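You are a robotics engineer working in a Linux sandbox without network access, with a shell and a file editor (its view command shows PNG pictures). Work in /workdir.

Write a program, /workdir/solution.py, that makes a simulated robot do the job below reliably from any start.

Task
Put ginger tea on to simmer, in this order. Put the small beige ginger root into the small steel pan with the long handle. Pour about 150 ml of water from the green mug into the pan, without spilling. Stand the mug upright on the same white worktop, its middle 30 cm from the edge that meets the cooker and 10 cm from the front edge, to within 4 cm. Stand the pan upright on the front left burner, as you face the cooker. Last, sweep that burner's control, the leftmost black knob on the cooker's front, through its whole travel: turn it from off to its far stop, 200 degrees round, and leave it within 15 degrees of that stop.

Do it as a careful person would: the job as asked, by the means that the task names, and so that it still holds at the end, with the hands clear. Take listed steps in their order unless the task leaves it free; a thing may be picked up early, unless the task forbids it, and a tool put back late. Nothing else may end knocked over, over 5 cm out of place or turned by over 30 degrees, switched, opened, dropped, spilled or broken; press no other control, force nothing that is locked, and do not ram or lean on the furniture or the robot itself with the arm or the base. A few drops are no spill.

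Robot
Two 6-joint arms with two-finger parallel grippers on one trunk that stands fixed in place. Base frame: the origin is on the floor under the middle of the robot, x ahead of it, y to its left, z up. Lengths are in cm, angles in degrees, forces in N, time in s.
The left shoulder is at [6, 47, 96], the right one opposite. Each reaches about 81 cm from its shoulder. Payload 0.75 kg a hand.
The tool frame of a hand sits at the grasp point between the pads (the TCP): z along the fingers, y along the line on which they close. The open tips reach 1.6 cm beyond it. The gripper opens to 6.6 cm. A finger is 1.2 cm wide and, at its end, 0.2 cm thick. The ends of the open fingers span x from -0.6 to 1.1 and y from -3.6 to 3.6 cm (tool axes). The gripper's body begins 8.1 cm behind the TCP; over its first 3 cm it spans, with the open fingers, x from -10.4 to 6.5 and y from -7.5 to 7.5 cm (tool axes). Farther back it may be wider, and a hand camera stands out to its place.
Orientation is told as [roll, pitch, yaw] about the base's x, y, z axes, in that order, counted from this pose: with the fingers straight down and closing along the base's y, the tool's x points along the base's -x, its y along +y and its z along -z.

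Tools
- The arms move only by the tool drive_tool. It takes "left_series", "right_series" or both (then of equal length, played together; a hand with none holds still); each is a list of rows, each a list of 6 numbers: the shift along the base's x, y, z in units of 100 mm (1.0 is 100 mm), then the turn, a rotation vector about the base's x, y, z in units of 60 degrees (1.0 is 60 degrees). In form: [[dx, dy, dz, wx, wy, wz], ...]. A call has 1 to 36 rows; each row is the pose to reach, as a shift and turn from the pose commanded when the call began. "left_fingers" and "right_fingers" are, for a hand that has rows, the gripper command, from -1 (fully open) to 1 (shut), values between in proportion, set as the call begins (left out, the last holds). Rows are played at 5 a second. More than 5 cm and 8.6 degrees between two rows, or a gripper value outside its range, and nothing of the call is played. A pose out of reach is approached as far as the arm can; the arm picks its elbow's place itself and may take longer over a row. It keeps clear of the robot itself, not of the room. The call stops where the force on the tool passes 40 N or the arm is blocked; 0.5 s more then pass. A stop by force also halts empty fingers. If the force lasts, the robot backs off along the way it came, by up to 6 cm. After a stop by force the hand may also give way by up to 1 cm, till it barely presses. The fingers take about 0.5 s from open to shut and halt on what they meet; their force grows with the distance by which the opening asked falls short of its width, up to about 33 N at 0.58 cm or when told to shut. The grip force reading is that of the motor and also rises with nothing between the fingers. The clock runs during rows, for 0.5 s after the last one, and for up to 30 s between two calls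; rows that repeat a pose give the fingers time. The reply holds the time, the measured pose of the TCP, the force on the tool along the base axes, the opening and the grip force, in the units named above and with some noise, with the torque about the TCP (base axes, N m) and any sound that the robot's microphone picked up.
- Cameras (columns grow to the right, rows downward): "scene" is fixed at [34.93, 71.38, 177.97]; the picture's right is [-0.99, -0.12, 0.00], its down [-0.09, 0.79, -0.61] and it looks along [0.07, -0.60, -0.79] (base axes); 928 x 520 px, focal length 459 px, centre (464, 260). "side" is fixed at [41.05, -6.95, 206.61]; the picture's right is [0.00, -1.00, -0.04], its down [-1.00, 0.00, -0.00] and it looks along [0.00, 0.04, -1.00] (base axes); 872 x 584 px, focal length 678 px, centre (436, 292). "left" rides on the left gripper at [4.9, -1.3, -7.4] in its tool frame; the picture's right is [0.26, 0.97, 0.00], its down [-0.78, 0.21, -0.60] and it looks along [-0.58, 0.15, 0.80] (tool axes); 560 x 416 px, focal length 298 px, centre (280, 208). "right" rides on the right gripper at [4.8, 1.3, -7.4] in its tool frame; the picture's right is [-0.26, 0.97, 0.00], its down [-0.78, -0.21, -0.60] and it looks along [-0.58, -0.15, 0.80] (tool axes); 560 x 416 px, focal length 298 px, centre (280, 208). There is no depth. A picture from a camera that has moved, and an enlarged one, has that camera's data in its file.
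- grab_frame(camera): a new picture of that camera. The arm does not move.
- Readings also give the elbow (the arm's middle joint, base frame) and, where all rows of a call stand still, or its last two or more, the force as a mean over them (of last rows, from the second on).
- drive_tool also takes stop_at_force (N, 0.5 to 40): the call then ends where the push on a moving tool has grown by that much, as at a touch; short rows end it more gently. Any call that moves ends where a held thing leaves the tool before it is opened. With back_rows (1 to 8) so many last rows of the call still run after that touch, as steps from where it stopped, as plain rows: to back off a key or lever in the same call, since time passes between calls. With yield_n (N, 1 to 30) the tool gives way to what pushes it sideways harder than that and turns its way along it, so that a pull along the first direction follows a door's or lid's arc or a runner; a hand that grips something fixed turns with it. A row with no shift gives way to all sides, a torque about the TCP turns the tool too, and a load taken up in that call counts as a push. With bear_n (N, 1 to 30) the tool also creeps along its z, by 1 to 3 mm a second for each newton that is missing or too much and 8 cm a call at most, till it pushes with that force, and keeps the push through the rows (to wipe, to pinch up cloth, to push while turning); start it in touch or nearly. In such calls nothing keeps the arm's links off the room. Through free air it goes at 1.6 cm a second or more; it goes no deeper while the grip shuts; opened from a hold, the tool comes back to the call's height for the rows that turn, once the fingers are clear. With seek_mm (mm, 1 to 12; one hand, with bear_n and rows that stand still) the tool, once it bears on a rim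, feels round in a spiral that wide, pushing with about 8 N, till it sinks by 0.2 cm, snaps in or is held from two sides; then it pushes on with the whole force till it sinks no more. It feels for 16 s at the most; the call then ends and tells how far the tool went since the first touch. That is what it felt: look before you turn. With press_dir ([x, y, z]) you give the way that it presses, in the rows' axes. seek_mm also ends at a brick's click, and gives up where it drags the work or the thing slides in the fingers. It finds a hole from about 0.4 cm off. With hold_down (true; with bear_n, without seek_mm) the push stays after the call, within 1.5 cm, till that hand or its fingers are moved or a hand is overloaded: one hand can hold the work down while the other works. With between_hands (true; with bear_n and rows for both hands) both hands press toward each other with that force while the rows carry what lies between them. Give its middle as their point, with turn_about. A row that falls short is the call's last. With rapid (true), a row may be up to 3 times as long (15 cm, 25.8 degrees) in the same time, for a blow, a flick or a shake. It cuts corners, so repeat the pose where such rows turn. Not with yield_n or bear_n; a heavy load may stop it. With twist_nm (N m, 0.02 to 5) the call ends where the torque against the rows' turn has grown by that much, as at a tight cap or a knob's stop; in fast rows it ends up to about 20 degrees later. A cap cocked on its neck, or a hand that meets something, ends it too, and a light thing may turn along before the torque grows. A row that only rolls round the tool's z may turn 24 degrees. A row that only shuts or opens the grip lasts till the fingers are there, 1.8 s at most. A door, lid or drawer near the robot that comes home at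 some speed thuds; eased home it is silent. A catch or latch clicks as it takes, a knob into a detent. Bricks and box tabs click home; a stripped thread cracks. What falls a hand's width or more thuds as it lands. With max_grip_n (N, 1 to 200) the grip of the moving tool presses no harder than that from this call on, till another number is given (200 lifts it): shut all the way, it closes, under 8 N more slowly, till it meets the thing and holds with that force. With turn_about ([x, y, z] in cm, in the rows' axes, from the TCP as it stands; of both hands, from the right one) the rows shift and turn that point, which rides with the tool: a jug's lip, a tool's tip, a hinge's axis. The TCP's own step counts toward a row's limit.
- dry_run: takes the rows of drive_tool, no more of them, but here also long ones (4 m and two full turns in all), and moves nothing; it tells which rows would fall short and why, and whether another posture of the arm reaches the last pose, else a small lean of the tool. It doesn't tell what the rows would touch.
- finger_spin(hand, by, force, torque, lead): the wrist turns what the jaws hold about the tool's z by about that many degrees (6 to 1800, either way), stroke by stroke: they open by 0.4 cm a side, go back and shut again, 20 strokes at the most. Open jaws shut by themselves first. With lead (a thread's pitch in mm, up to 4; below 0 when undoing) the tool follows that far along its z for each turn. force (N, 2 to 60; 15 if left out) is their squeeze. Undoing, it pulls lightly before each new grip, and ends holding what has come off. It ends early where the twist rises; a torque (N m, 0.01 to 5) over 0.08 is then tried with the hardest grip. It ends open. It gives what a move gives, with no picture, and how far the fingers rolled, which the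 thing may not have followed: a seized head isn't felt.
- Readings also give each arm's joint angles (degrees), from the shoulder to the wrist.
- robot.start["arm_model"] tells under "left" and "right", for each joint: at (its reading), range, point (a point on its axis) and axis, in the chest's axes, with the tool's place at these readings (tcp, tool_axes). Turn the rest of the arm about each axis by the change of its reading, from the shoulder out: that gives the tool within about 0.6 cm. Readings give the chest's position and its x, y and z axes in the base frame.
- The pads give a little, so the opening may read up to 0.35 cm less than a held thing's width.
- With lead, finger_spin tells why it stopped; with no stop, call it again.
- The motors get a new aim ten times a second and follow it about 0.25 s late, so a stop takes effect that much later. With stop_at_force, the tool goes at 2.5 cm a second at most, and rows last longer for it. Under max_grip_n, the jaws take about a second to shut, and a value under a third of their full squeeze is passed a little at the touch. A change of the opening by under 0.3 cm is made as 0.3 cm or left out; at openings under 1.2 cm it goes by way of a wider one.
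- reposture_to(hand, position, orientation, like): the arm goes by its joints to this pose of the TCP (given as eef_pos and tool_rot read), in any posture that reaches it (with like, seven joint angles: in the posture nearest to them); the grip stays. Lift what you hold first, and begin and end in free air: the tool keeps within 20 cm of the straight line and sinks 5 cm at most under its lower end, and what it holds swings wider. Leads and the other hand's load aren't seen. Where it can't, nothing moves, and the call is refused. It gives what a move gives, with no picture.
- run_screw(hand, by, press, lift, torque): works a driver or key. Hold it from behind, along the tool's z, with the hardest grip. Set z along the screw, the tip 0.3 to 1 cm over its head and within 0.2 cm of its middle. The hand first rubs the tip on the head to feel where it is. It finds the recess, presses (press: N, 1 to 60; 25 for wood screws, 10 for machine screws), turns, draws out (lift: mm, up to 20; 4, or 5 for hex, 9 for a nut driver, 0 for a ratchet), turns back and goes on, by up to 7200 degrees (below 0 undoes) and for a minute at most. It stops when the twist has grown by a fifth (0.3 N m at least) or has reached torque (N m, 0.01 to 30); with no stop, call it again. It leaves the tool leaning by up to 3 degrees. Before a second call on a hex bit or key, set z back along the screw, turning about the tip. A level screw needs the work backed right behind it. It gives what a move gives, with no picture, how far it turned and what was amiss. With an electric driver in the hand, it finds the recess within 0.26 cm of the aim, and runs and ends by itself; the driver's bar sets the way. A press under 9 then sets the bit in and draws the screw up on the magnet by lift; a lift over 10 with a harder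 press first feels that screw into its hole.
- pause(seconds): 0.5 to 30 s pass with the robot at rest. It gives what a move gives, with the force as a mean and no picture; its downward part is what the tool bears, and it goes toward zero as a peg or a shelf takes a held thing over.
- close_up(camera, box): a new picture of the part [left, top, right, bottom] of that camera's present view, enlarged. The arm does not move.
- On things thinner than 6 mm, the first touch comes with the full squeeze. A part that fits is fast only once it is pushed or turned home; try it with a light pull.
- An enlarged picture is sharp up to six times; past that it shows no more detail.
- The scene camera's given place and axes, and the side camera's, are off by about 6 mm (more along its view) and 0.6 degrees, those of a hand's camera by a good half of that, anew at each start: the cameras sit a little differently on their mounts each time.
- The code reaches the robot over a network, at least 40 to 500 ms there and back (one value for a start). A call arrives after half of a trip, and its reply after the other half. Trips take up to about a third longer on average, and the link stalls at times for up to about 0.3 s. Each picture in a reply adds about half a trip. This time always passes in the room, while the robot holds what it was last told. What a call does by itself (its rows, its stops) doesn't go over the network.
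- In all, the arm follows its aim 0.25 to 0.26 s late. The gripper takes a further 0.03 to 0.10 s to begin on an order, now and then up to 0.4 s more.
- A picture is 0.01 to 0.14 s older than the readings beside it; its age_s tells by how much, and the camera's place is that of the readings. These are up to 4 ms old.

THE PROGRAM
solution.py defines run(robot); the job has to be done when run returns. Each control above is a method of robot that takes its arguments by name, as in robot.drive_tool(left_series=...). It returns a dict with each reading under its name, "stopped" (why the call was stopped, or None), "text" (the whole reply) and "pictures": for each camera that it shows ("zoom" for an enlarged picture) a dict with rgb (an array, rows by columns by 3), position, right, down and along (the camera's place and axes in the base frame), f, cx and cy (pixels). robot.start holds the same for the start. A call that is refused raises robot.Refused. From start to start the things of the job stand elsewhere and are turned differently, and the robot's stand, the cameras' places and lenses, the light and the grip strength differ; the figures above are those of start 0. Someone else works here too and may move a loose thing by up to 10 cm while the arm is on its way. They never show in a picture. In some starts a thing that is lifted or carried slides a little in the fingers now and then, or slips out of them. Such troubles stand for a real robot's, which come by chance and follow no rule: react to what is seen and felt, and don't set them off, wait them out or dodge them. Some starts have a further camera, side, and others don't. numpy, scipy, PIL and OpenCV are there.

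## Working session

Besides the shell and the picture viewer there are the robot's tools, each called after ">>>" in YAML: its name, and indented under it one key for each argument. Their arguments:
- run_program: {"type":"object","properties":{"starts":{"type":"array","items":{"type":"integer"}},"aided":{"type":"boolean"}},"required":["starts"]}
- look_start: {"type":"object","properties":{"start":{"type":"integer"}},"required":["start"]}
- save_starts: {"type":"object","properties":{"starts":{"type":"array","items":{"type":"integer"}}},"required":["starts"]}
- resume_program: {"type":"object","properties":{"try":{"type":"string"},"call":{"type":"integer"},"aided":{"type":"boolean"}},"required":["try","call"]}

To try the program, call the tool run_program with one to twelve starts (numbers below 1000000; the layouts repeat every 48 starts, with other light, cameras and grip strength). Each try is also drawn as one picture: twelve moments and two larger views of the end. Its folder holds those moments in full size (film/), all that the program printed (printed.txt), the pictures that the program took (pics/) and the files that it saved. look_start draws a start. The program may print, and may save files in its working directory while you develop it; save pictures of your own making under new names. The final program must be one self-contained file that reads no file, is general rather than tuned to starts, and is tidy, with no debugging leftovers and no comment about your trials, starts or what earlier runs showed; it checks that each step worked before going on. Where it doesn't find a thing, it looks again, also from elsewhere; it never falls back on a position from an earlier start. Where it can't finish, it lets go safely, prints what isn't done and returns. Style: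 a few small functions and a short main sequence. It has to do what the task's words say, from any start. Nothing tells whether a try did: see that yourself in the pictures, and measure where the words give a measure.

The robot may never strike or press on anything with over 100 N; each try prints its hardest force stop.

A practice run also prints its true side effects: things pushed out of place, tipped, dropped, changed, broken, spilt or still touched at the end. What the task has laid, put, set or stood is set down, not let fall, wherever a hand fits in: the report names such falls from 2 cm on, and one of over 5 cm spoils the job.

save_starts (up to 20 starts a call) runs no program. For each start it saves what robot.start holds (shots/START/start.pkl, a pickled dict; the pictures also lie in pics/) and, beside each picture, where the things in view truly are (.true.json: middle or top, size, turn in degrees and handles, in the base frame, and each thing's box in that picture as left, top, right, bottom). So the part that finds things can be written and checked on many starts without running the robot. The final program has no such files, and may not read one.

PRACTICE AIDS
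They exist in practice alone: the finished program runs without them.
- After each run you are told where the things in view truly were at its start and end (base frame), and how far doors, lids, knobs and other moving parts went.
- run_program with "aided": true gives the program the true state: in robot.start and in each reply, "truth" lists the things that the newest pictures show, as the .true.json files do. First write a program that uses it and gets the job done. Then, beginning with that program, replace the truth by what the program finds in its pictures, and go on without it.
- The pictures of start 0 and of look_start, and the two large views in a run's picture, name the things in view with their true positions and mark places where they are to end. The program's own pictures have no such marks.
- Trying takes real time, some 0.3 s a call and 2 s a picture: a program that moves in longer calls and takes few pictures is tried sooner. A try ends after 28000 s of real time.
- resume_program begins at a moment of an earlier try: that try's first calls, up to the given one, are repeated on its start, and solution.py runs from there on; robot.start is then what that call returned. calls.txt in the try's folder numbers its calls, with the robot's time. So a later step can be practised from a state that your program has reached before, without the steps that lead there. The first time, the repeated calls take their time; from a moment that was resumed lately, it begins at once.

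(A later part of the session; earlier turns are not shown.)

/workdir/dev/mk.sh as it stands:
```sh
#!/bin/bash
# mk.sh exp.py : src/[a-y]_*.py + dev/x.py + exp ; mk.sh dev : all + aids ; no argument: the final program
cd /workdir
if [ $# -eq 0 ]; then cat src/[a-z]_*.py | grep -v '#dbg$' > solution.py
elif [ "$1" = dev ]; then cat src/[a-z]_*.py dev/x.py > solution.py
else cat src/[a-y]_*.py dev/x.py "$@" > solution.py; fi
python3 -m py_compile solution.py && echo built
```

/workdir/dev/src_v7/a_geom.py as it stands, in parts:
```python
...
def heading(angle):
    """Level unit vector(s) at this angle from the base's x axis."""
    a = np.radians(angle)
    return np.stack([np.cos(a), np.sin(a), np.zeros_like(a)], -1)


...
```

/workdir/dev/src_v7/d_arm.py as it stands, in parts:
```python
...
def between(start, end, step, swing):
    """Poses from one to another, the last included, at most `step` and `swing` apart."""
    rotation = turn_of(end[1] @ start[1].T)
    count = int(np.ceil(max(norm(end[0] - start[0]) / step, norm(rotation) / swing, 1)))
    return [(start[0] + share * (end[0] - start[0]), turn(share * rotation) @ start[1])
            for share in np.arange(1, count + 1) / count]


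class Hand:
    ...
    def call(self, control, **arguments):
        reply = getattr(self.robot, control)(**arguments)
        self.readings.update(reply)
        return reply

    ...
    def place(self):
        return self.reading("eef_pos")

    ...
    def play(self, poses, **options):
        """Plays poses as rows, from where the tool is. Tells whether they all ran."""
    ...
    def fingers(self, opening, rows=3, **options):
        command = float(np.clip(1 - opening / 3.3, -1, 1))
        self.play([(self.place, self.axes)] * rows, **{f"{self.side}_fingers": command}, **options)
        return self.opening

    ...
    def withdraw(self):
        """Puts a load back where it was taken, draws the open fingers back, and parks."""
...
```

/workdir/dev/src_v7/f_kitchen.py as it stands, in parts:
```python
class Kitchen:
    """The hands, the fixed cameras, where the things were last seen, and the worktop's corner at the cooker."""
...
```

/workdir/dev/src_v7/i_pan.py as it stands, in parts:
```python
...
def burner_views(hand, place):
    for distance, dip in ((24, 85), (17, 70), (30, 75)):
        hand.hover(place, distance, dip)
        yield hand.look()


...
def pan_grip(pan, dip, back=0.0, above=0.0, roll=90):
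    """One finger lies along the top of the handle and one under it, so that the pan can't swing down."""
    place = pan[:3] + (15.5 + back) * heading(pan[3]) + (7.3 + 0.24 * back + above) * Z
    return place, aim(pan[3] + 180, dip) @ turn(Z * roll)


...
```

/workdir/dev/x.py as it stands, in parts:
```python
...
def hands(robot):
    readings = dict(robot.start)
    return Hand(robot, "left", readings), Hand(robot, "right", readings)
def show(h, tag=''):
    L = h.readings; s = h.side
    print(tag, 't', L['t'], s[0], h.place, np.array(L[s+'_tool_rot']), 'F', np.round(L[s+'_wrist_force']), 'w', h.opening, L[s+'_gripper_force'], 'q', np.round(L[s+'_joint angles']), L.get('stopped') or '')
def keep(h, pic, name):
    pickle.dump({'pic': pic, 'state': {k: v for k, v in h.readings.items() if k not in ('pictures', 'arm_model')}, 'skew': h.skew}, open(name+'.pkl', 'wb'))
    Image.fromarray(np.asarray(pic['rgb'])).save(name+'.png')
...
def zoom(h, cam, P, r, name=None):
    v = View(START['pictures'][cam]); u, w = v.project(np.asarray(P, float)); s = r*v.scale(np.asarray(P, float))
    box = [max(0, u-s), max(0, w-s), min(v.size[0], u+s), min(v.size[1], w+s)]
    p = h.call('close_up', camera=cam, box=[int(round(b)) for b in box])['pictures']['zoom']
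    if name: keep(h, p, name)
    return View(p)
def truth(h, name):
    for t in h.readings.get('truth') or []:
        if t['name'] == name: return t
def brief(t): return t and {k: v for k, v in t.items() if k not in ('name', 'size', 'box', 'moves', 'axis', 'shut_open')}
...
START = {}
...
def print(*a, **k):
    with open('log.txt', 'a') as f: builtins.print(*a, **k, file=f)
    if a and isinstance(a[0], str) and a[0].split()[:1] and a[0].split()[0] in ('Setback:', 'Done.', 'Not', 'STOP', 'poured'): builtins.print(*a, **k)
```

View /workdir/dev/o70.png

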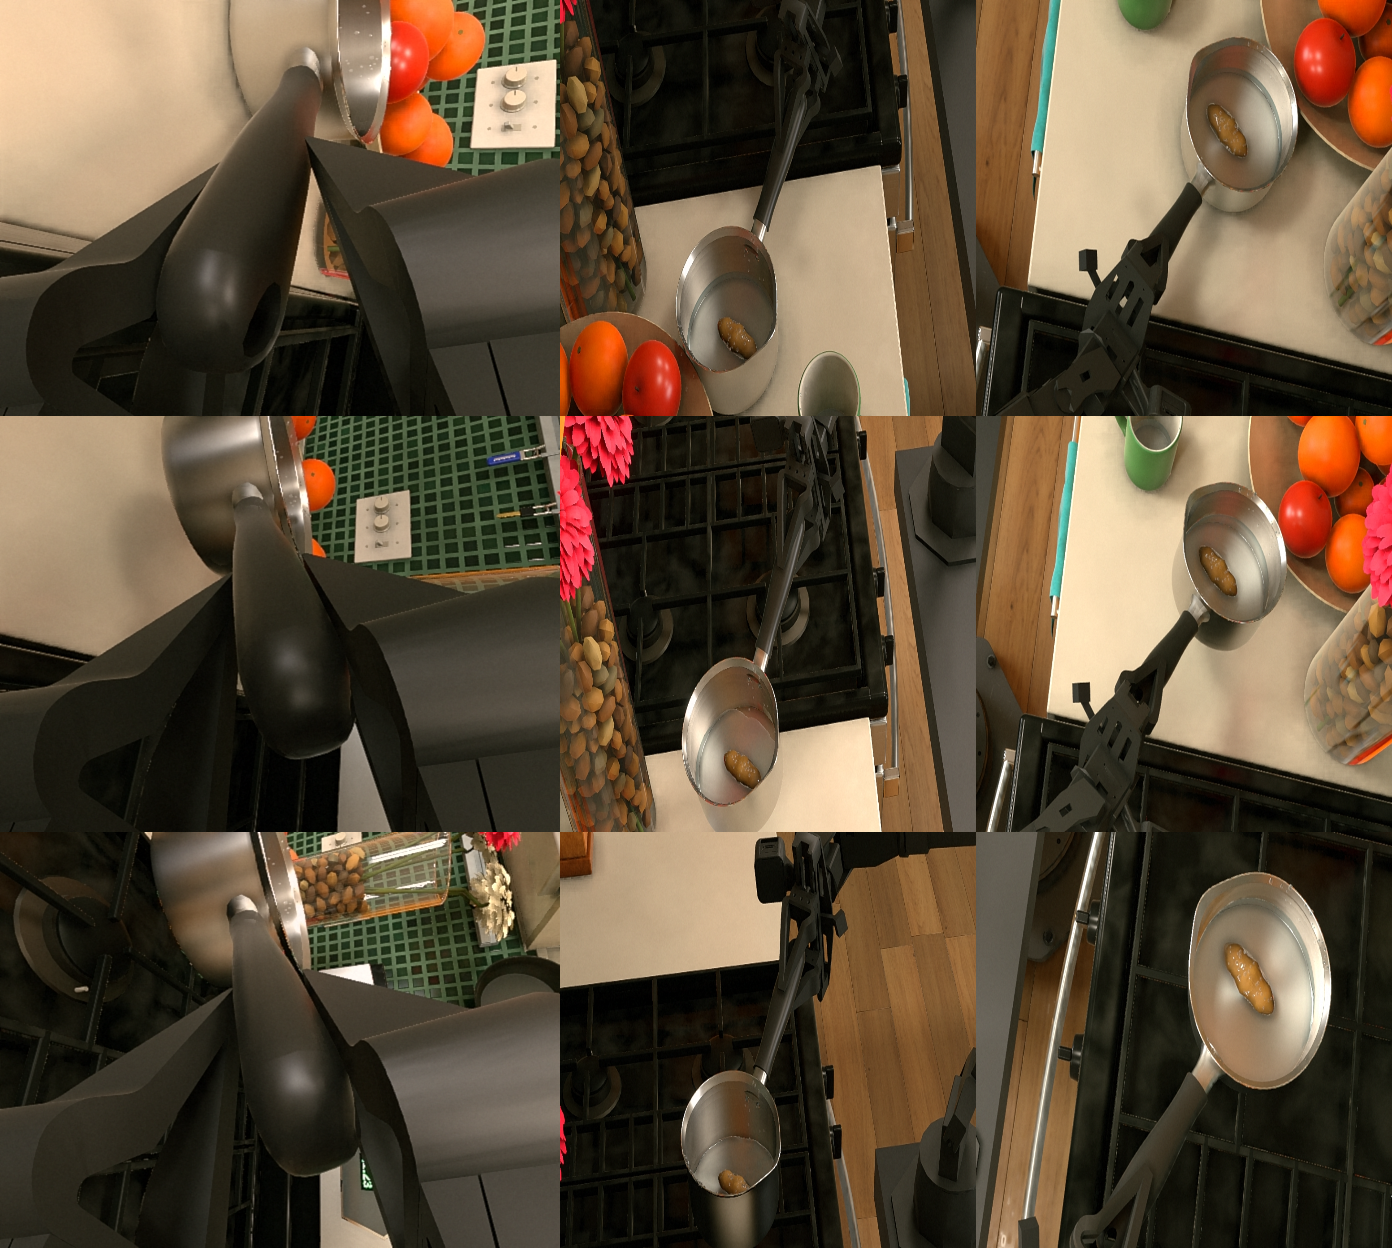

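```bash
cd /workdir && cat src/b_view.py src/c_models.py; sed -n 1,91p src/a_geom.py | grep -n "^[A-Z_, ]* = " 
```

```text
# ---------------------------------------------------------------- pictures

def sample(image, pixels):
    return ndimage.map_coordinates(image, [pixels[..., 1] - 0.5, pixels[..., 0] - 0.5], order=1, mode="nearest")


class View:
    """A picture with its camera; `hidden` marks the pixels that the hand's own fingers cover."""

    def __init__(self, picture):
        self.rgb = np.asarray(picture["rgb"], np.float32)
        self.eye = np.array(picture["position"], float)
        self.axes = np.array([picture[k] for k in ("right", "down", "along")], float)
        self.f, self.centre = picture["f"], np.array([picture["cx"], picture["cy"]], float)
        self.size = np.array(self.rgb.shape[1::-1])
        self.hidden = np.zeros(self.rgb.shape[:2], np.uint8)
        self.maps = {}

    def project(self, points):
        c = (points - self.eye) @ self.axes.T
        return self.centre + self.f * c[..., :2] / np.maximum(c[..., 2:], 0.05)

    def rays(self, pixels):
        return unit((pixels - self.centre) / self.f @ self.axes[:2] + self.axes[2])

    def scale(self, points):
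        """Pixels to the cm at these points."""
        return self.f / np.maximum((points - self.eye) @ self.axes[2], 1.0)

    def box(self, place, radius):
        """A part of the picture, of the picture's shape, that holds this much round a place."""
        half = np.minimum(radius * self.scale(place) * self.size / self.size[1], self.size / 2)
        middle = np.clip(self.project(place), half, self.size - half)
        return np.r_[middle - half, middle + half].round().astype(int).tolist()

    def shows(self, pixels):
        inside = np.all((pixels > 1) & (pixels < self.size - 1), -1)
        u, v = np.moveaxis(np.clip(pixels, 0, self.size - 1).astype(int), -1, 0)
        return inside & (self.hidden[v, u] == 0)

    def read(self, quality, pixels):
        """How green, dark, ... the picture is at these pixels, for the light that falls there."""
        if quality not in self.maps:
            light = cv2.blur(self.rgb.mean(2), (61, 61)) + 25
            channels = np.moveaxis(cv2.GaussianBlur(self.rgb, (0, 0), 0.7), -1, 0)
            self.maps[quality] = QUALITIES[quality](*channels) / light
        return sample(self.maps[quality], pixels)

    def without_cooker(self, corner):
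        """The same view with all to the right of the worktop hidden."""
        view = copy.copy(self)
        rays = self.rays(np.dstack(np.meshgrid(*(np.arange(n) + 0.5 for n in self.size))))
        beside = self.eye[1] + rays[..., 1] * (corner[2] - self.eye[2]) / np.minimum(rays[..., 2], -1e-3)
        view.hidden = self.hidden | (beside < corner[1] + 0.8)
        return view

    def hide(self, points):
        outline = self.project(points).clip(-5000, 5000).astype(np.int32)
        cv2.fillConvexPoly(self.hidden, cv2.convexHull(outline), 1)

    def hide_fingers(self, tcp, axes, opening):
        ribs = [(1.8, -0.8, 0.8, -0.15, 0.45), (-3.5, -3.5, 2.3, 0.2, 2.7), (-5.5, -4.6, 3.1, 0.4, 3.1),
                (-7.0, -4.6, 3.0, 0.5, 3.1)]
        for side in (-1, 1):
            corners = np.array([(x, side * (opening / 2 + y), z)
                                for z, *box in ribs for x in box[:2] for y in box[2:]])
            self.hide(tcp + corners @ axes.T)
        smooth = cv2.medianBlur(self.rgb.astype(np.uint8), 5).astype(float)
        grey = (smooth.max(2) < 150) & (np.ptp(smooth, axis=2) < 12 + 0.33 * smooth.max(2))
        self.hidden = cv2.dilate(cv2.dilate(self.hidden, np.ones((9, 9))) & grey, np.ones((9, 9)))

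    def rotate(self, rotation, pivot):
        self.eye = pivot + rotation @ (self.eye - pivot)
        self.axes = self.axes @ rotation.T


QUALITIES = {
    "green": lambda r, g, b: 3 * np.maximum(g - r, -0.1 * g),
    "dark": lambda r, g, b: -0.45 * (r + g + b),
    "tan": lambda r, g, b: 2.5 * np.minimum(0.8 * r - b, 4 * (g - 0.5 * r)),
    "pale": lambda r, g, b: 3 * r,
    "white": lambda r, g, b: 1.3 * np.minimum(np.minimum(r, g), b),
}


def squaring_turn(view, doubt):
    """The rotation that makes the room's straight edges in a view run along the base axes."""
    grey = np.sqrt(view.rgb.mean(2) * 255).astype(np.uint8)
    found = cv2.createLineSegmentDetector().detect(grey)[0]
    if found is None:
        return np.eye(3)
    ends = found.reshape(-1, 2, 2) + 0.5
    length = norm(ends[:, 1] - ends[:, 0])
    keep = (length > 12) & view.shows(ends.mean(1))
    if keep.sum() < 5:
        return np.eye(3)
    rays, length = view.rays(ends[keep]), length[keep]
    normals = unit(np.cross(rays[:, 0], rays[:, 1]))
    noise = np.hypot(0.5 / length, 0.004)[:, None] * np.sqrt(1 - unit(rays.sum(1)) ** 2).clip(0.2)
    doubt = np.radians(doubt)
    steps = np.linspace(-2.4, 2.4, 15) * doubt
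    tries = np.stack(np.meshgrid(steps, steps, steps), -1).reshape(-1, 3)
    misses = (normals + np.cross(tries[:, None], normals)) / (noise + 0.17 * doubt)
    votes = np.exp(-0.5 * (misses ** 2).min(2)) @ np.minimum(length, 80)
    best = Rotation.from_rotvec(tries[np.argmax(votes * np.exp(-0.02 * (norm(tries) / doubt) ** 2))])
    each = np.arange(len(normals))
    for width in (4, 3, 3, 2, 1.5, 1.5, 1.5):
        n = best.apply(normals)
        axis = np.abs(n / noise).argmin(1)
        miss = (n / noise)[each, axis]
        slope = np.cross(n, np.eye(3)[axis]) / noise[each, axis, None]
        weighted = slope.T / (1 + (miss / width) ** 2) ** 2
        step = np.linalg.solve(weighted @ slope + np.eye(3) / doubt ** 2,
                               weighted @ miss + best.as_rotvec() / doubt ** 2)
        best = Rotation.from_rotvec(-step) * best
    return best.as_matrix()


# ---------------------------------------------------------------- fitting outlines to pictures
# A pose is [x, y, z, yaw, lean about x, lean about y]. A model takes the camera's place in the
# thing's own frame and gives the edges seen from there.

Edge = namedtuple("Edge", "points inward seen quality")


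def axes_of(pose):
    return turn([pose[4], pose[5], 0]) @ turn(Z * pose[3])


def pose_of(place, axes):
    lean = swing_between(Z, axes[:, 2])
    return np.r_[place, bearing(turn(-lean) @ axes[:, 0]), lean[:2]]


def curve_edge(points, inward, eye, quality, seen=True):
    """An edge along a curve; the quality is higher on the side that `inward` points to."""
    across = unit(np.cross(np.gradient(points, axis=0), points - eye))
    across *= np.where((across * inward).sum(1) < 0, -1, 1)[:, None]
    return Edge(points, across, np.broadcast_to(seen, len(points)), quality)


def bar_edges(spine, half_width, half_depth, eye, quality):
    """Both sides of a bar of oval section whose spine lies in the x-z plane."""
    along = unit(np.gradient(spine, axis=0))
    across = unit(np.cross(along, spine - eye))
    reach = np.hypot(half_width * across[:, 1], half_depth * (across * np.cross(along, Y)).sum(1))
    return [Edge(spine + s * reach[:, None] * across, -s * across, np.ones(len(spine), bool), quality)
            for s in (1, -1)]


def hull_edge(points, eye, quality):
    """The outline of a convex body."""
    sight = aim(bearing(points.mean(0) - eye), angle_between(Z, points.mean(0) - eye) - 90)
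    local = (points - eye) @ sight
    flat = local[:, :2] / np.maximum(local[:, 2:], 0.5)
    corners = ConvexHull(flat).vertices
    corners = np.r_[corners, corners[0]]
    length = np.r_[0, np.cumsum(norm(np.diff(flat[corners], axis=0)))]
    at = np.linspace(0, length[-1], 48, endpoint=False)
    outline = np.column_stack([np.interp(at, length, column) for column in points[corners].T])
    return curve_edge(outline, points.mean(0) - outline, eye, quality)


def resample(table, count):
    table = np.array(table, float)
    at = np.linspace(0, len(table) - 1, count)
    return np.column_stack([np.interp(at, np.arange(len(table)), column) for column in table.T])


def placed_edges(view, model, pose):
    axes = axes_of(pose)
    return [Edge(pose[:3] + e.points @ axes.T, e.inward @ axes.T, e.seen, e.quality)
            for e in model((view.eye - pose[:3]) @ axes)]


def contrast(view, model, pose, shifts, margin):
    """For each shift of the pose, how plainly the picture shows the model's outline (at most 1)."""
    total, count, expected = 0, 0, 0
    for edge in placed_edges(view, model, pose):
        points, step = edge.points[edge.seen] + shifts[:, None], margin * edge.inward[edge.seen]
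        inner, outer = view.project(points + step), view.project(points - step)
        rise = view.read(edge.quality.strip("~"), inner) - view.read(edge.quality.strip("~"), outer)
        rise = 0.5 * np.tanh(np.abs(rise) * 3) if "~" in edge.quality else np.tanh(rise * 1.5)
        shown = view.shows(inner) & view.shows(outer)
        total, count, expected = total + (rise * shown).sum(1), count + shown.sum(1), expected + len(edge.seen)
    return total / np.maximum(0.5 * (count + expected), 1)


def grid(reach, step):
    """Shifts of up to `reach` along x, y and z."""
    lines = [np.arange(-int(r / s), int(r / s) + 1) * s for r, s in zip(reach, np.broadcast_to(step, 3))]
    return np.stack(np.meshgrid(*lines), -1).reshape(-1, 3)


def candidates(view, model, pose, shifts, yaws, margin, count):
    """The best few, well apart, of all these shifts and turns of a pose."""
    poses = [pose + np.r_[0, 0, 0, yaw, 0, 0] for yaw in yaws]
    scores = np.array([contrast(view, model, p, shifts, margin) for p in poses])
    found = []
    for _ in range(count):
        i, j = np.unravel_index(scores.argmax(), scores.shape)
        found.append(poses[i] + np.r_[shifts[j], 0, 0, 0])
        scores[:, norm(shifts - shifts[j]) < 1.5] = -1
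    return found


def search(view, model, pose, shifts, yaws, margin):
    return candidates(view, model, pose, shifts, yaws, margin, 1)[0]


def edge_offsets(view, edge, reach):
    """How far inward of each point of an edge the picture has a step, and how clear that is."""
    offsets = np.linspace(-1.5, 1.5, 31) * reach
    pixels = view.project(edge.points[:, None] + offsets[:, None] * edge.inward[:, None])
    profile = view.read(edge.quality.strip("~"), pixels)
    width = np.clip(1.0 / np.median(view.scale(edge.points)) / (0.1 * reach), 1.2, 4)
    rise = ndimage.gaussian_filter1d(profile, width, order=1, mode="nearest") * width * 2.5
    rise = np.abs(rise) if "~" in edge.quality else rise
    peak = (rise * np.exp(-0.5 * (offsets / reach) ** 2))[:, 2:-2].argmax(1) + 2
    before, at, after = (rise[np.arange(len(peak)), peak + k] for k in (-1, 0, 1))
    exact = peak + np.clip(0.5 * (after - before) / np.maximum(2 * at - before - after, 1e-6), -1, 1)
    clear = np.clip((at - 0.05) / 0.15, 0, 1)
    return (exact - 15) * 0.1 * reach, clear, edge.seen & view.shows(pixels[:, 10:21]).all(1)


def fit(views, model, pose, doubt, reach=0.8):
    """Settles a pose on the edges in the views. Gives it with the share of the outline that agrees."""
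    start, doubt = np.array(pose, float), np.array(doubt, float)
    pose, free = start.copy(), np.flatnonzero(doubt)
    for reach in reach * np.array([1, 1, 0.7, 0.5, 0.35, 0.25, 0.25]):
        slopes, misses, weights, counted, seen = [], [], [], [], 0
        spins = np.radians([turn_of(axes_of(pose + 0.01 * step) @ axes_of(pose).T) * 100 for step in np.eye(6)[3:]])
        for view in views:
            for edge in placed_edges(view, model, pose):
                near = max(reach, 2 / np.median(view.scale(edge.points)))
                miss, clear, shown = edge_offsets(view, edge, near)
                slopes.append(np.c_[edge.inward, np.cross(edge.points - pose[:3], edge.inward) @ spins.T][:, free])
                misses.append(miss)
                weights.append(clear * shown / (1 + (2 * miss / near) ** 2) ** 2)
                counted.append(shown)
                seen += edge.seen.sum()
        slope, miss, weight = np.vstack(slopes), np.concatenate(misses), np.concatenate(weights)
        weighted, prior = slope.T * weight / 0.15 ** 2, 1 / doubt[free] ** 2
        pose[free] += np.linalg.solve(weighted @ slope + np.diag(prior),
                                      weighted @ miss - prior * (pose - start)[free])
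    return pose, weight.sum() / max(np.concatenate(counted).sum(), 0.5 * seen)


def best_fit(view, model, poses, doubt, reach):
    return max((fit([view], model, pose, doubt, reach) for pose in poses), key=lambda found: found[1])


# ---------------------------------------------------------------- the things' shapes

MUG_EAR = resample([(4.3, 0, 7.7), (5.3, 0, 8.05), (6.3, 0, 7.75), (6.95, 0, 6.8), (7.15, 0, 5.5),
                    (6.75, 0, 4.1), (6.0, 0, 3.0), (5.2, 0, 2.3), (4.3, 0, 1.95)], 17)
PAN_GRIP = resample([(9.4, 0, 5.5, 1.2), (11, 0, 5.95, 1.15), (13, 0, 6.5, 1.33), (15, 0, 7.1, 1.48),
                     (17, 0, 7.65, 1.52), (19, 0, 8.2, 1.5), (20.3, 0, 8.55, 1.4)], 22)
PAN_GRIP_SKIN = np.vstack([[x, 0, z] + heading(np.arange(0, 360, 15)) @ [wide * Y, wide * (0.7 * Z - 0.2 * X), 0 * X]
                           for x, _, z, wide in [*PAN_GRIP[::3], (21.2, 0, 8.8, 0.95), (21.7, 0, 8.95, 0.3)]])


def before_cylinder(points, eye, radius, height):
    """Which points have an upright cylinder on their line of sight, before or behind them."""
    ray = points - eye
    nearest = -(ray[:, :2] @ eye[:2]) / (ray[:, :2] ** 2).sum(1)
    rise = np.where(np.abs(ray[:, 2]) < 1e-6, 1e-6, ray[:, 2])
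    ends = np.sort(np.column_stack([-eye[2] / rise, (height - eye[2]) / rise]), 1)
    t = np.clip(nearest, ends[:, 0], ends[:, 1])
    return norm(eye[:2] + t[:, None] * ray[:, :2]) < radius


def mug_body(eye):
    facing = bearing(eye)
    half = np.degrees(np.arccos(MUG_RADIUS / max(norm(eye[:2]), MUG_RADIUS + 0.1)))
    heights = np.linspace(1, MUG_HEIGHT - 0.5, 14)[:, None] * Z
    edges = [curve_edge(MUG_RADIUS * heading(a) + heights, -heading(a), eye, "green")
             for a in (facing - half, facing + half)]
    front = heading(facing + np.linspace(-0.9, 0.9, 20) * half)
    around = heading(facing + np.linspace(-180, 180, 36, endpoint=False))
    if eye[2] > -2.5:
        foot = curve_edge(3.32 * front + 0.55 * Z, Z, eye, "green")
        edges.append(foot._replace(points=foot.points - 0.55 * foot.inward))
    else:
        edges.append(curve_edge(3.35 * around, around, eye, "green"))
    if eye[2] > MUG_HEIGHT + 1.5:
        edges.append(curve_edge(3.75 * around + MUG_HEIGHT * Z, around, eye, "green"))
    else:
        edges.append(curve_edge(3.85 * front + (MUG_HEIGHT - 0.05) * Z, -Z, eye, "green"))
    return edges


def mug_ear(eye):
    return [e._replace(seen=~before_cylinder(e.points, eye, MUG_RADIUS + 0.2, MUG_HEIGHT))
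            for e in bar_edges(MUG_EAR, 0.75, 0.45, eye, "green")]


def mug_model(eye):
    return mug_body(eye) + mug_ear(eye)


def pan_handle(eye):
    edges = bar_edges(PAN_GRIP[:, :3], PAN_GRIP[:, 3], 1.05, eye, "dark")
    arc = np.radians(np.linspace(20, 160, 6))
    root = np.column_stack([9.1 - 0.25 * np.sin(arc), 1.1 * np.cos(arc), 5.4 + 0.9 * np.sin(arc)])
    return edges + [curve_edge(root, X, eye, "dark")]


def pan_handle_end_on(eye):
    return [hull_edge(PAN_GRIP_SKIN, eye, "dark")]


def pan_bowl(eye, spout=0.0):
    angles = np.linspace(-180, 180, 48, endpoint=False)
    spout = spout * np.exp(-((angles + 90) / 17) ** 2)
    rim = (PAN_RADIUS + spout)[:, None] * heading(angles) + PAN_HEIGHT * Z
    far = heading(bearing(eye) + 180 + np.linspace(-70, 70, 16))
    floor = 6.1 * far + 0.5 * Z
    at_rim = floor + (eye - floor) * (PAN_HEIGHT - 0.5) / max(eye[2] - 0.5, 0.1)
    return [curve_edge(rim, -heading(angles), eye, "~dark"),
            curve_edge(floor, Z, eye, "~dark", norm(at_rim[:, :2]) < 6)]


def pan_model(eye):
    return pan_handle(eye) + pan_bowl(eye, spout=0.85)


def ginger_model(eye):
    around = heading(np.linspace(0, 360, 28, endpoint=False))
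    radii, centre = np.array([3.2, 1.35, 1.05]), 1.05 * Z
    towards = unit((eye - centre) / radii)
    side = unit(np.cross(towards, X + 0.01 * Y))
    ring = around[:, :1] * side + around[:, 1:2] * np.cross(towards, side)
    return [curve_edge(centre + ring * radii, -ring * radii, eye, "tan")]


def burner_model(eye):
    """The part of a burner's pale ring that its cap doesn't hide."""
    around = heading(bearing(eye) + np.linspace(-120, 120, 42))
    return [curve_edge(5.6 * around, -around, eye, "pale")]


def corner_model(eye):
    """The worktop's corner between its front edge and the cooker."""
    run = np.linspace(1, 32, 32)[:, None]
    face = Z * (eye[0] < 0)
    return [curve_edge(run * X + 0.4 * Y, Y, eye, "white"), curve_edge(run * Y - 2.9 * face, X + face, eye, "white")]


def dial_model(eye):
    """The dial plate of a cooker knob; z is the knob's axis, x is up. Its foot is lost against a dark gap."""
    around = heading(np.linspace(-140, 140, 41))
    return [curve_edge(DIAL_RADIUS * around + 0.2 * Z, -around, eye, "dark")]


def mark_model(eye):
    """The yellow mark on a knob's bar."""
    line = np.linspace(0.6, 1.6, 12)[:, None] * X + 2.9 * Z
    return [curve_edge(line + 0.14 * s * Y, -s * Y, eye, "tan") for s in (1, -1)]


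# ---------------------------------------------------------------- keeping clear

def block(xs, ys, zs):
    lines = [np.linspace(low, high, int((high - low) / 1.2) + 2) for low, high in (xs, ys, zs)]
    return np.stack(np.meshgrid(*lines), -1).reshape(-1, 3)


def tube(radius, low, high):
    ring = radius * heading(np.arange(0, 360, 50 / radius))
    return np.vstack([ring + z * Z for z in np.arange(high, low - 0.1, -0.95)])


def hand_cloud(opening):
    """Points on the gripper, in its tool frame."""
    finger = np.vstack([block((-wide, wide + 0.2), (opening / 2, opening / 2 + thick), (z, z))
                        for z, wide, thick in resample([(1.6, 0.6, 0.2), (-2.4, 2, 1.8), (-6.4, 3, 2.7)], 9)])
    return np.vstack([finger, finger * [1, -1, 1], block((-3, 3), (-7.7, 7.7), (-11, -7.2)),
                      block((4, 6.5), (-2.4, 2.4), (-9.3, -6.8)), block((-10.4, -3), (-2.5, 2.5), (-14, -9)),
                      block((-3, 3), (-2.5, 2.5), (-20, -11))])


GINGER_CLOUD = np.vstack([block((-3.3, 3.3), (-0.7, 0.7), (0.7, 1.6)), block((-2, 2), (-1.4, 1.4), (0, 2.2))])
MUG_CLOUD = np.vstack([tube(MUG_RADIUS, 0, MUG_HEIGHT), *(MUG_EAR + [0.5, y, 0] for y in (-0.8, 0.8))])
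PAN_CLOUD = np.vstack([tube(PAN_RADIUS, 0, PAN_HEIGHT), block((-1, 1), (-7.6, -7.6), (PAN_HEIGHT, PAN_HEIGHT)),
                       block((7, 9), (-1, 1), (6.2, 6.2)), *(PAN_GRIP[:, :3] + [0, y, 1] for y in (-1.2, 0, 1.2))])


def placed(cloud, pose):
    return pose[:3] + cloud @ axes_of(pose).T


def clearance(cloud, obstacles):
    """The least distance, counted up to 2 cm, from a cloud of points to a tree of obstacles."""
    return min(obstacles.query(cloud, distance_upper_bound=2)[0].min(), 2)
15:X, Y, Z = np.eye(3)
16:FINGERS_DOWN = np.diag([-1.0, 1.0, -1.0])
18:SHOULDERS = {"left": np.array([6.0, 47.0, 96.0]), "right": np.array([6.0, -47.0, 96.0])}
19:UPPER_ARM, FOREARM, HAND_LENGTH, ELBOW_OFFSET = 30.6, 30.0, 20.0, 11.25
20:FULL_STRETCH = 58.5
21:CAMERA_PLACE = np.array([4.9, 0, -7.4])
22:JOINT_RANGE = np.array([(-175, 175), (-104, 70), (0, 0), (2, 178), (-175, 175), (-105, 126), (-175, 175)])
24:WORKTOP_Z, GRATE_Z, CLEAR_Z = 91.4, 94.6, 108.0
25:MUG_RADIUS, MUG_BORE, MUG_HEIGHT, MUG_DEPTH, EAR_COURSE = 3.87, 3.5, 9.5, 8.9, 162
26:MUG_FLOOR_LINE, REFRACTION = 9.22, 0.7
27:HOOKED_AXES, CARRYING_TIP = Rotation.from_rotvec([62, -95, -72], degrees=True).as_matrix(), 32
28:PAN_RADIUS, PAN_HEIGHT, HANDLE_COURSE = 6.8, 6.9, -125
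29:DIAL_RADIUS, KNOB_TRAVEL = 3.1, 200
30:LOOKS = 5
```

```bash
cd /workdir && cat > dev/e48.tpl <<'E'

SHARE = @S@
def dropped_kitchen(robot, corner):
    START.update(robot.start)
    k = Kitchen.__new__(Kitchen)
    k.left, k.right = hands(robot); k.cameras = ['scene']; k.water_to_keep = None
    k.corner = np.array([*corner, 91.4]); k.burner = k.corner + [15.5, -17.5, 3.2]
    k.poses = {'pan': np.r_[k.corner + [25.5, 17, 0], -125, 0, 0], 'mug': np.r_[k.corner + [10, 30, 0], 150, 0, 0]}
    h = k.right
    goal, axes = pan_grip(np.r_[k.burner, -125, 0, 0], 15, above=0.4)
    goal[2] = h.place[2]
    if SHARE:
        poses = between((h.place, h.axes), (goal, axes), 1.6, 5)
        h.play(poses[:int(round(SHARE * len(poses)))])
    show(h, 'before'); 
    h.fingers(6.6, rows=5); h.fingers(0, rows=3); show(h, 'after')
    return k
def run(robot):
    k = dropped_kitchen(robot, (31, -9)); h = k.right
    at = h.place - 15.5 * heading(-125); at[2] = 93
    h.withdraw()
    p = h.call('grab_frame', camera='scene')['pictures']['scene']; START['pictures'] = {'scene': p}
    zoom(h, 'scene', at, 17, 'scene0'); print('expected', at); print(brief(truth(h, 'milk pan')))
    for i, v in enumerate(burner_views(h, at)): keep(h, h.readings['pictures']['right'], f'r{i}')
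E
mk() { sed "s/@S@/$1/" dev/e48.tpl > dev/e48.py; dev/mk.sh dev/e48.py; }; mk 0.0
```

```text
built
```

>>> resume_program:
  try: "103_start38424"
  call: 129
  aided: true

```text
start 38424: the program ran to its end; ended at 211 s after 20 calls; force stops 0; side effects: none; picture: runs/107_start38424/film.png
truly, at the start (base frame, cm): ginger root middle [33.2, -3.3, 92.4], turned -86.0 degrees; milk pan middle [51.9, 1.9, 96.3], turned -125.0 degrees; mug middle [38.4, 12.9, 96.1], turned 150.0 degrees; left worktop top [44.0, 23.0, 91.4], turned -90.0 degrees; front left ring top [46.5, -26.5, 94.6], turned -90.0 degrees; front left knob middle [26.8, -22.9, 85.3], turned to 0.0 degrees (shut 0.0, open 200.0); back left knob middle [26.8, -34.0, 85.3], turned to 0.0 degrees (shut 0.0, open 200.0); back right knob middle [26.8, -60.0, 85.3], turned to 0.0 degrees (shut 0.0, open 200.0); burner cap middle [46.5, -26.5, 92.7], turned -90.0 degrees; burner cap middle [46.5, -67.5, 92.7], turned -90.0 degrees; left hob grate middle [58.2, -29.4, 92.7], turned -90.0 degrees; right hob grate middle [58.2, -64.6, 92.7], turned -90.0 degrees; front right knob middle [26.8, -71.1, 85.3], turned to 0.0 degrees (shut 0.0, open 200.0); orange middle [64.9, 29.8, 98.0], turned -54.0 degrees; orange middle [70.2, 35.9, 99.2], turned -110.0 degrees
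truly, at the end (base frame, cm): ginger root middle [50.7, 0.5, 92.9], turned 39.0 degrees; milk pan middle [47.4, -4.4, 96.3], turned -118.0 degrees; mug middle [41.0, 21.7, 96.1], turned 151.0 degrees; left worktop top [44.0, 23.0, 91.4], turned -90.0 degrees; front left ring top [46.5, -26.5, 94.6], turned -90.0 degrees; front left knob middle [26.8, -22.9, 85.3], turned to 0.0 degrees (shut 0.0, open 200.0); burner cap middle [46.5, -26.5, 92.7], turned -90.0 degrees; pink gerbera middle [71.2, -1.4, 115.6], turned -90.0 degrees; pink gerbera middle [71.4, 3.8, 115.3], turned -90.0 degrees; tall glass vase middle [74.5, -0.2, 110.6], turned -90.0 degrees; cream gerbera middle [73.7, -4.9, 115.6], turned -90.0 degrees; left hob grate middle [58.2, -29.4, 92.7], turned -90.0 degrees; apple middle [65.5, 15.2, 97.5], turned -104.0 degrees; back left knob middle [26.8, -34.0, 85.3], turned to 0.0 degrees (shut 0.0, open 200.0); orange middle [72.4, 12.8, 97.7], turned -91.0 degrees
truly, parts that move: front left knob turns from 0 (shut) to 200 (open) degrees: 0 at the start, 0 to 0 on the way, 0 at the end; back left knob turns from 0 (shut) to 200 (open) degrees: 0 at the start, 0 to 0 on the way, 0 at the end; back right knob turns from 0 (shut) to 200 (open) degrees: 0 at the start, 0 to 0 on the way, 0 at the end; front right knob turns from 0 (shut) to 200 (open) degrees: 0 at the start, 0 to 0 on the way, 0 at the end; utensil drawer slides from 0 (shut) to 400 (open) mm: 0 at the start, 0 to 0 on the way, 0 at the end
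```

```bash
cd /workdir && sed "s/@S@/0.35/" dev/e48.tpl > dev/e48.py; dev/mk.sh dev/e48.py
```

```text
built
```

>>> resume_program:
  try: "103_start38424"
  call: 129
  aided: true

```text
start 38424: the program ran to its end; ended at 210 s after 17 calls; force stops 0; side effects: spilled 8 ml or g; something was spilt; picture: runs/108_start38424/film.png
truly, at the start (base frame, cm): ginger root middle [33.2, -3.3, 92.4], turned -86.0 degrees; milk pan middle [51.9, 1.9, 96.3], turned -125.0 degrees; mug middle [38.4, 12.9, 96.1], turned 150.0 degrees; left worktop top [44.0, 23.0, 91.4], turned -90.0 degrees; front left ring top [46.5, -26.5, 94.6], turned -90.0 degrees; front left knob middle [26.8, -22.9, 85.3], turned to 0.0 degrees (shut 0.0, open 200.0); back left knob middle [26.8, -34.0, 85.3], turned to 0.0 degrees (shut 0.0, open 200.0); back right knob middle [26.8, -60.0, 85.3], turned to 0.0 degrees (shut 0.0, open 200.0); burner cap middle [46.5, -26.5, 92.7], turned -90.0 degrees; burner cap middle [46.5, -67.5, 92.7], turned -90.0 degrees; left hob grate middle [58.2, -29.4, 92.7], turned -90.0 degrees; right hob grate middle [58.2, -64.6, 92.7], turned -90.0 degrees; front right knob middle [26.8, -71.1, 85.3], turned to 0.0 degrees (shut 0.0, open 200.0); orange middle [64.9, 29.8, 98.0], turned -54.0 degrees; orange middle [70.2, 35.9, 99.2], turned -110.0 degrees
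truly, at the end (base frame, cm): ginger root middle [49.9, -3.3, 93.3], turned 2.0 degrees; milk pan middle [45.4, -12.4, 99.9], turned -125.0 degrees; mug middle [41.0, 21.7, 96.1], turned 151.0 degrees; left worktop top [44.0, 23.0, 91.4], turned -90.0 degrees; front left ring top [46.5, -26.5, 94.6], turned -90.0 degrees; front left knob middle [26.8, -22.9, 85.3], turned to 0.0 degrees (shut 0.0, open 200.0); burner cap middle [46.5, -26.5, 92.7], turned -90.0 degrees; pink gerbera middle [71.2, -1.4, 115.6], turned -90.0 degrees; left hob grate middle [58.2, -29.4, 92.7], turned -90.0 degrees; cream gerbera middle [73.7, -4.9, 115.6], turned -90.0 degrees; pink gerbera middle [71.4, 3.8, 115.3], turned -90.0 degrees; tall glass vase middle [74.5, -0.2, 110.6], turned -90.0 degrees; back left knob middle [26.8, -34.0, 85.3], turned to 0.0 degrees (shut 0.0, open 200.0)
truly, parts that move: front left knob turns from 0 (shut) to 200 (open) degrees: 0 at the start, 0 to 0 on the way, 0 at the end; back left knob turns from 0 (shut) to 200 (open) degrees: 0 at the start, 0 to 0 on the way, 0 at the end; back right knob turns from 0 (shut) to 200 (open) degrees: 0 at the start, 0 to 0 on the way, 0 at the end; front right knob turns from 0 (shut) to 200 (open) degrees: 0 at the start, 0 to 0 on the way, 0 at the end; utensil drawer slides from 0 (shut) to 400 (open) mm: 0 at the start, 0 to 0 on the way, 0 at the end
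```

```bash
cd /workdir && sed "s/@S@/0.55/" dev/e48.tpl > dev/e48.py; dev/mk.sh dev/e48.py
```

```text
built
```

>>> resume_program:
  try: "103_start38424"
  call: 129
  aided: true

```text
start 38424: the program ran to its end; ended at 211 s after 17 calls; force stops 0; side effects: none; picture: runs/109_start38424/film.png
truly, at the start (base frame, cm): ginger root middle [33.2, -3.3, 92.4], turned -86.0 degrees; milk pan middle [51.9, 1.9, 96.3], turned -125.0 degrees; mug middle [38.4, 12.9, 96.1], turned 150.0 degrees; left worktop top [44.0, 23.0, 91.4], turned -90.0 degrees; front left ring top [46.5, -26.5, 94.6], turned -90.0 degrees; front left knob middle [26.8, -22.9, 85.3], turned to 0.0 degrees (shut 0.0, open 200.0); back left knob middle [26.8, -34.0, 85.3], turned to 0.0 degrees (shut 0.0, open 200.0); back right knob middle [26.8, -60.0, 85.3], turned to 0.0 degrees (shut 0.0, open 200.0); burner cap middle [46.5, -26.5, 92.7], turned -90.0 degrees; burner cap middle [46.5, -67.5, 92.7], turned -90.0 degrees; left hob grate middle [58.2, -29.4, 92.7], turned -90.0 degrees; right hob grate middle [58.2, -64.6, 92.7], turned -90.0 degrees; front right knob middle [26.8, -71.1, 85.3], turned to 0.0 degrees (shut 0.0, open 200.0); orange middle [64.9, 29.8, 98.0], turned -54.0 degrees; orange middle [70.2, 35.9, 99.2], turned -110.0 degrees
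truly, at the end (base frame, cm): ginger root middle [48.2, -2.5, 93.4], turned 15.0 degrees; milk pan middle [47.7, -12.8, 99.9], turned -102.0 degrees; mug middle [41.0, 21.7, 96.1], turned 151.0 degrees; left worktop top [44.0, 23.0, 91.4], turned -90.0 degrees; front left ring top [46.5, -26.5, 94.6], turned -90.0 degrees; front left knob middle [26.8, -22.9, 85.3], turned to 0.0 degrees (shut 0.0, open 200.0); burner cap middle [46.5, -26.5, 92.7], turned -90.0 degrees; pink gerbera middle [71.2, -1.4, 115.6], turned -90.0 degrees; left hob grate middle [58.2, -29.4, 92.7], turned -90.0 degrees; back left knob middle [26.8, -34.0, 85.3], turned to 0.0 degrees (shut 0.0, open 200.0); cream gerbera middle [73.7, -4.9, 115.6], turned -90.0 degrees; pink gerbera middle [71.4, 3.8, 115.3], turned -90.0 degrees; tall glass vase middle [74.5, -0.2, 110.6], turned -90.0 degrees; burner cap middle [71.5, -26.5, 92.7], turned -90.0 degrees
truly, parts that move: front left knob turns from 0 (shut) to 200 (open) degrees: 0 at the start, 0 to 0 on the way, 0 at the end; back left knob turns from 0 (shut) to 200 (open) degrees: 0 at the start, 0 to 0 on the way, 0 at the end; back right knob turns from 0 (shut) to 200 (open) degrees: 0 at the start, 0 to 0 on the way, 0 at the end; front right knob turns from 0 (shut) to 200 (open) degrees: 0 at the start, 0 to 0 on the way, 0 at the end; utensil drawer slides from 0 (shut) to 400 (open) mm: 0 at the start, 0 to 0 on the way, 0 at the end
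```

```bash
cd /workdir && sed "s/@S@/0.85/" dev/e48.tpl > dev/e48.py; dev/mk.sh dev/e48.py
```

```text
built
```

>>> resume_program:
  try: "103_start38424"
  call: 129
  aided: true

```text
start 38424: the program ran to its end; ended at 213 s after 17 calls; force stops 0; side effects: none; picture: runs/110_start38424/film.png
truly, at the start (base frame, cm): ginger root middle [33.2, -3.3, 92.4], turned -86.0 degrees; milk pan middle [51.9, 1.9, 96.3], turned -125.0 degrees; mug middle [38.4, 12.9, 96.1], turned 150.0 degrees; left worktop top [44.0, 23.0, 91.4], turned -90.0 degrees; front left ring top [46.5, -26.5, 94.6], turned -90.0 degrees; front left knob middle [26.8, -22.9, 85.3], turned to 0.0 degrees (shut 0.0, open 200.0); back left knob middle [26.8, -34.0, 85.3], turned to 0.0 degrees (shut 0.0, open 200.0); back right knob middle [26.8, -60.0, 85.3], turned to 0.0 degrees (shut 0.0, open 200.0); burner cap middle [46.5, -26.5, 92.7], turned -90.0 degrees; burner cap middle [46.5, -67.5, 92.7], turned -90.0 degrees; left hob grate middle [58.2, -29.4, 92.7], turned -90.0 degrees; right hob grate middle [58.2, -64.6, 92.7], turned -90.0 degrees; front right knob middle [26.8, -71.1, 85.3], turned to 0.0 degrees (shut 0.0, open 200.0); orange middle [64.9, 29.8, 98.0], turned -54.0 degrees; orange middle [70.2, 35.9, 99.2], turned -110.0 degrees
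truly, at the end (base frame, cm): ginger root middle [52.2, -19.2, 96.2], turned -41.0 degrees; milk pan middle [44.8, -27.0, 99.5], turned -134.0 degrees; mug middle [41.0, 21.7, 96.1], turned 151.0 degrees; left worktop top [44.0, 23.0, 91.4], turned -90.0 degrees; front left ring top [46.5, -26.5, 94.6], turned -90.0 degrees; front left knob middle [26.8, -22.9, 85.3], turned to 0.0 degrees (shut 0.0, open 200.0); burner cap middle [46.5, -26.5, 92.7], turned -90.0 degrees; left hob grate middle [58.1, -29.4, 92.7], turned -90.0 degrees; back left knob middle [26.8, -34.0, 85.3], turned to 0.0 degrees (shut 0.0, open 200.0); pink gerbera middle [71.2, -1.4, 115.6], turned -90.0 degrees; cream gerbera middle [73.7, -4.9, 115.6], turned -90.0 degrees
truly, parts that move: front left knob turns from 0 (shut) to 200 (open) degrees: 0 at the start, 0 to 0 on the way, 0 at the end; back left knob turns from 0 (shut) to 200 (open) degrees: 0 at the start, 0 to 0 on the way, 0 at the end; back right knob turns from 0 (shut) to 200 (open) degrees: 0 at the start, 0 to 0 on the way, 0 at the end; front right knob turns from 0 (shut) to 200 (open) degrees: 0 at the start, 0 to 0 on the way, 0 at the end; utensil drawer slides from 0 (shut) to 400 (open) mm: 0 at the start, 0 to 0 on the way, 0 at the end
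```

```bash
cd /workdir; for r in 107 108 109 110; do cut -c1-200 runs/${r}_start38424/log.txt; echo; done; python3 - <<'E'
import cv2, numpy as np
rows=[]
for r in (107,108,109,110):
    d=f'/workdir/runs/{r}_start38424/'
    rows.append(np.hstack([cv2.resize(cv2.imread(d+'scene0.png'),(312,312))]+[cv2.resize(cv2.imread(d+n+'.png'),(420,312)) for n in ('r0','r1','r2')]))
cv2.imwrite('/workdir/dev/o70.png',np.vstack(rows))
E
```

```text
before t 191.6 r [ 44.41  -8.28 112.43] [ 70.9  -4.1 -30.5] F [13. 12. -6.] w 2.27 24.3 q [ 39.   2.   0. 101.  70.  20.  10.] 
after t 194.7 r [ 44.21  -8.62 113.67] [ 72.1  -4.3 -30.9] F [ 2.  2. -0.] w 2.23 23.6 q [ 38.   1.   0. 101.  70.  20.  11.] 
expected [53.1   4.08 93.  ]
{'centre': [47.4, -4.4, 96.3], 'yaw': -118.0, 'tilt': 0, 'foot_top_z': [91.4, 101.2], 'handles': [[43.8, -12.0, 99.0]]}

before t 193.6 r [ 42.16 -19.32 113.57] [ 73.   -3.1 -32.5] F [15.  9. -2.] w 2.27 23.6 q [ 25. -13.   0. 117.  80.  31.  -2.] 
after t 196.9 r [ 41.83 -19.53 114.58] [ 74.4  -2.8 -32.7] F [10.  2.  1.] w 1.06 24.1 q [ 24. -14.   0. 117.  81.  31.  -2.] 
expected [50.72 -6.83 93.  ]
{'centre': [45.4, -12.4, 99.9], 'yaw': -125.0, 'tilt': 19, 'foot_top_z': [90.1, 109.7], 'handles': [[41.1, -18.5, 104.8]]}

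before t 194.4 r [ 40.63 -25.78 114.03] [ 74.1  -1.9 -33.7] F [15.  5. -2.] w 2.27 23.6 q [ 13. -20.   0. 123.  80.  42.  -4.] 
after t 197.7 r [ 40.33 -25.85 115.02] [ 75.8  -2.  -33.7] F [9. 1. 1.] w 0.0 18.8 q [ 12. -21.   0. 123.  82.  42.  -4.] 
expected [ 49.22 -13.15  93.  ]
{'centre': [47.7, -12.8, 99.9], 'yaw': -102.0, 'tilt': 17, 'foot_top_z': [90.7, 109.2], 'handles': [[46.4, -20.1, 105.0]]}

before t 195.6 r [ 38.56 -35.3  114.56] [ 76.3   0.3 -35. ] F [15. -1. -2.] w 2.66 23.6 q [-11. -25.   0. 128.  81.  64.  -7.] 
after t 199.0 r [ 38.26 -35.27 115.28] [ 77.5  -0.5 -34.9] F [8. 1. 1.] w 0.0 19.0 q [-11. -26.   0. 128.  81.  65.  -7.] 
expected [ 47.15 -22.57  93.  ]
{'centre': [44.8, -27.0, 99.5], 'yaw': -134.0, 'tilt': 0, 'foot_top_z': [94.6, 104.4], 'handles': [[39.1, -33.3, 102.2]]}
```

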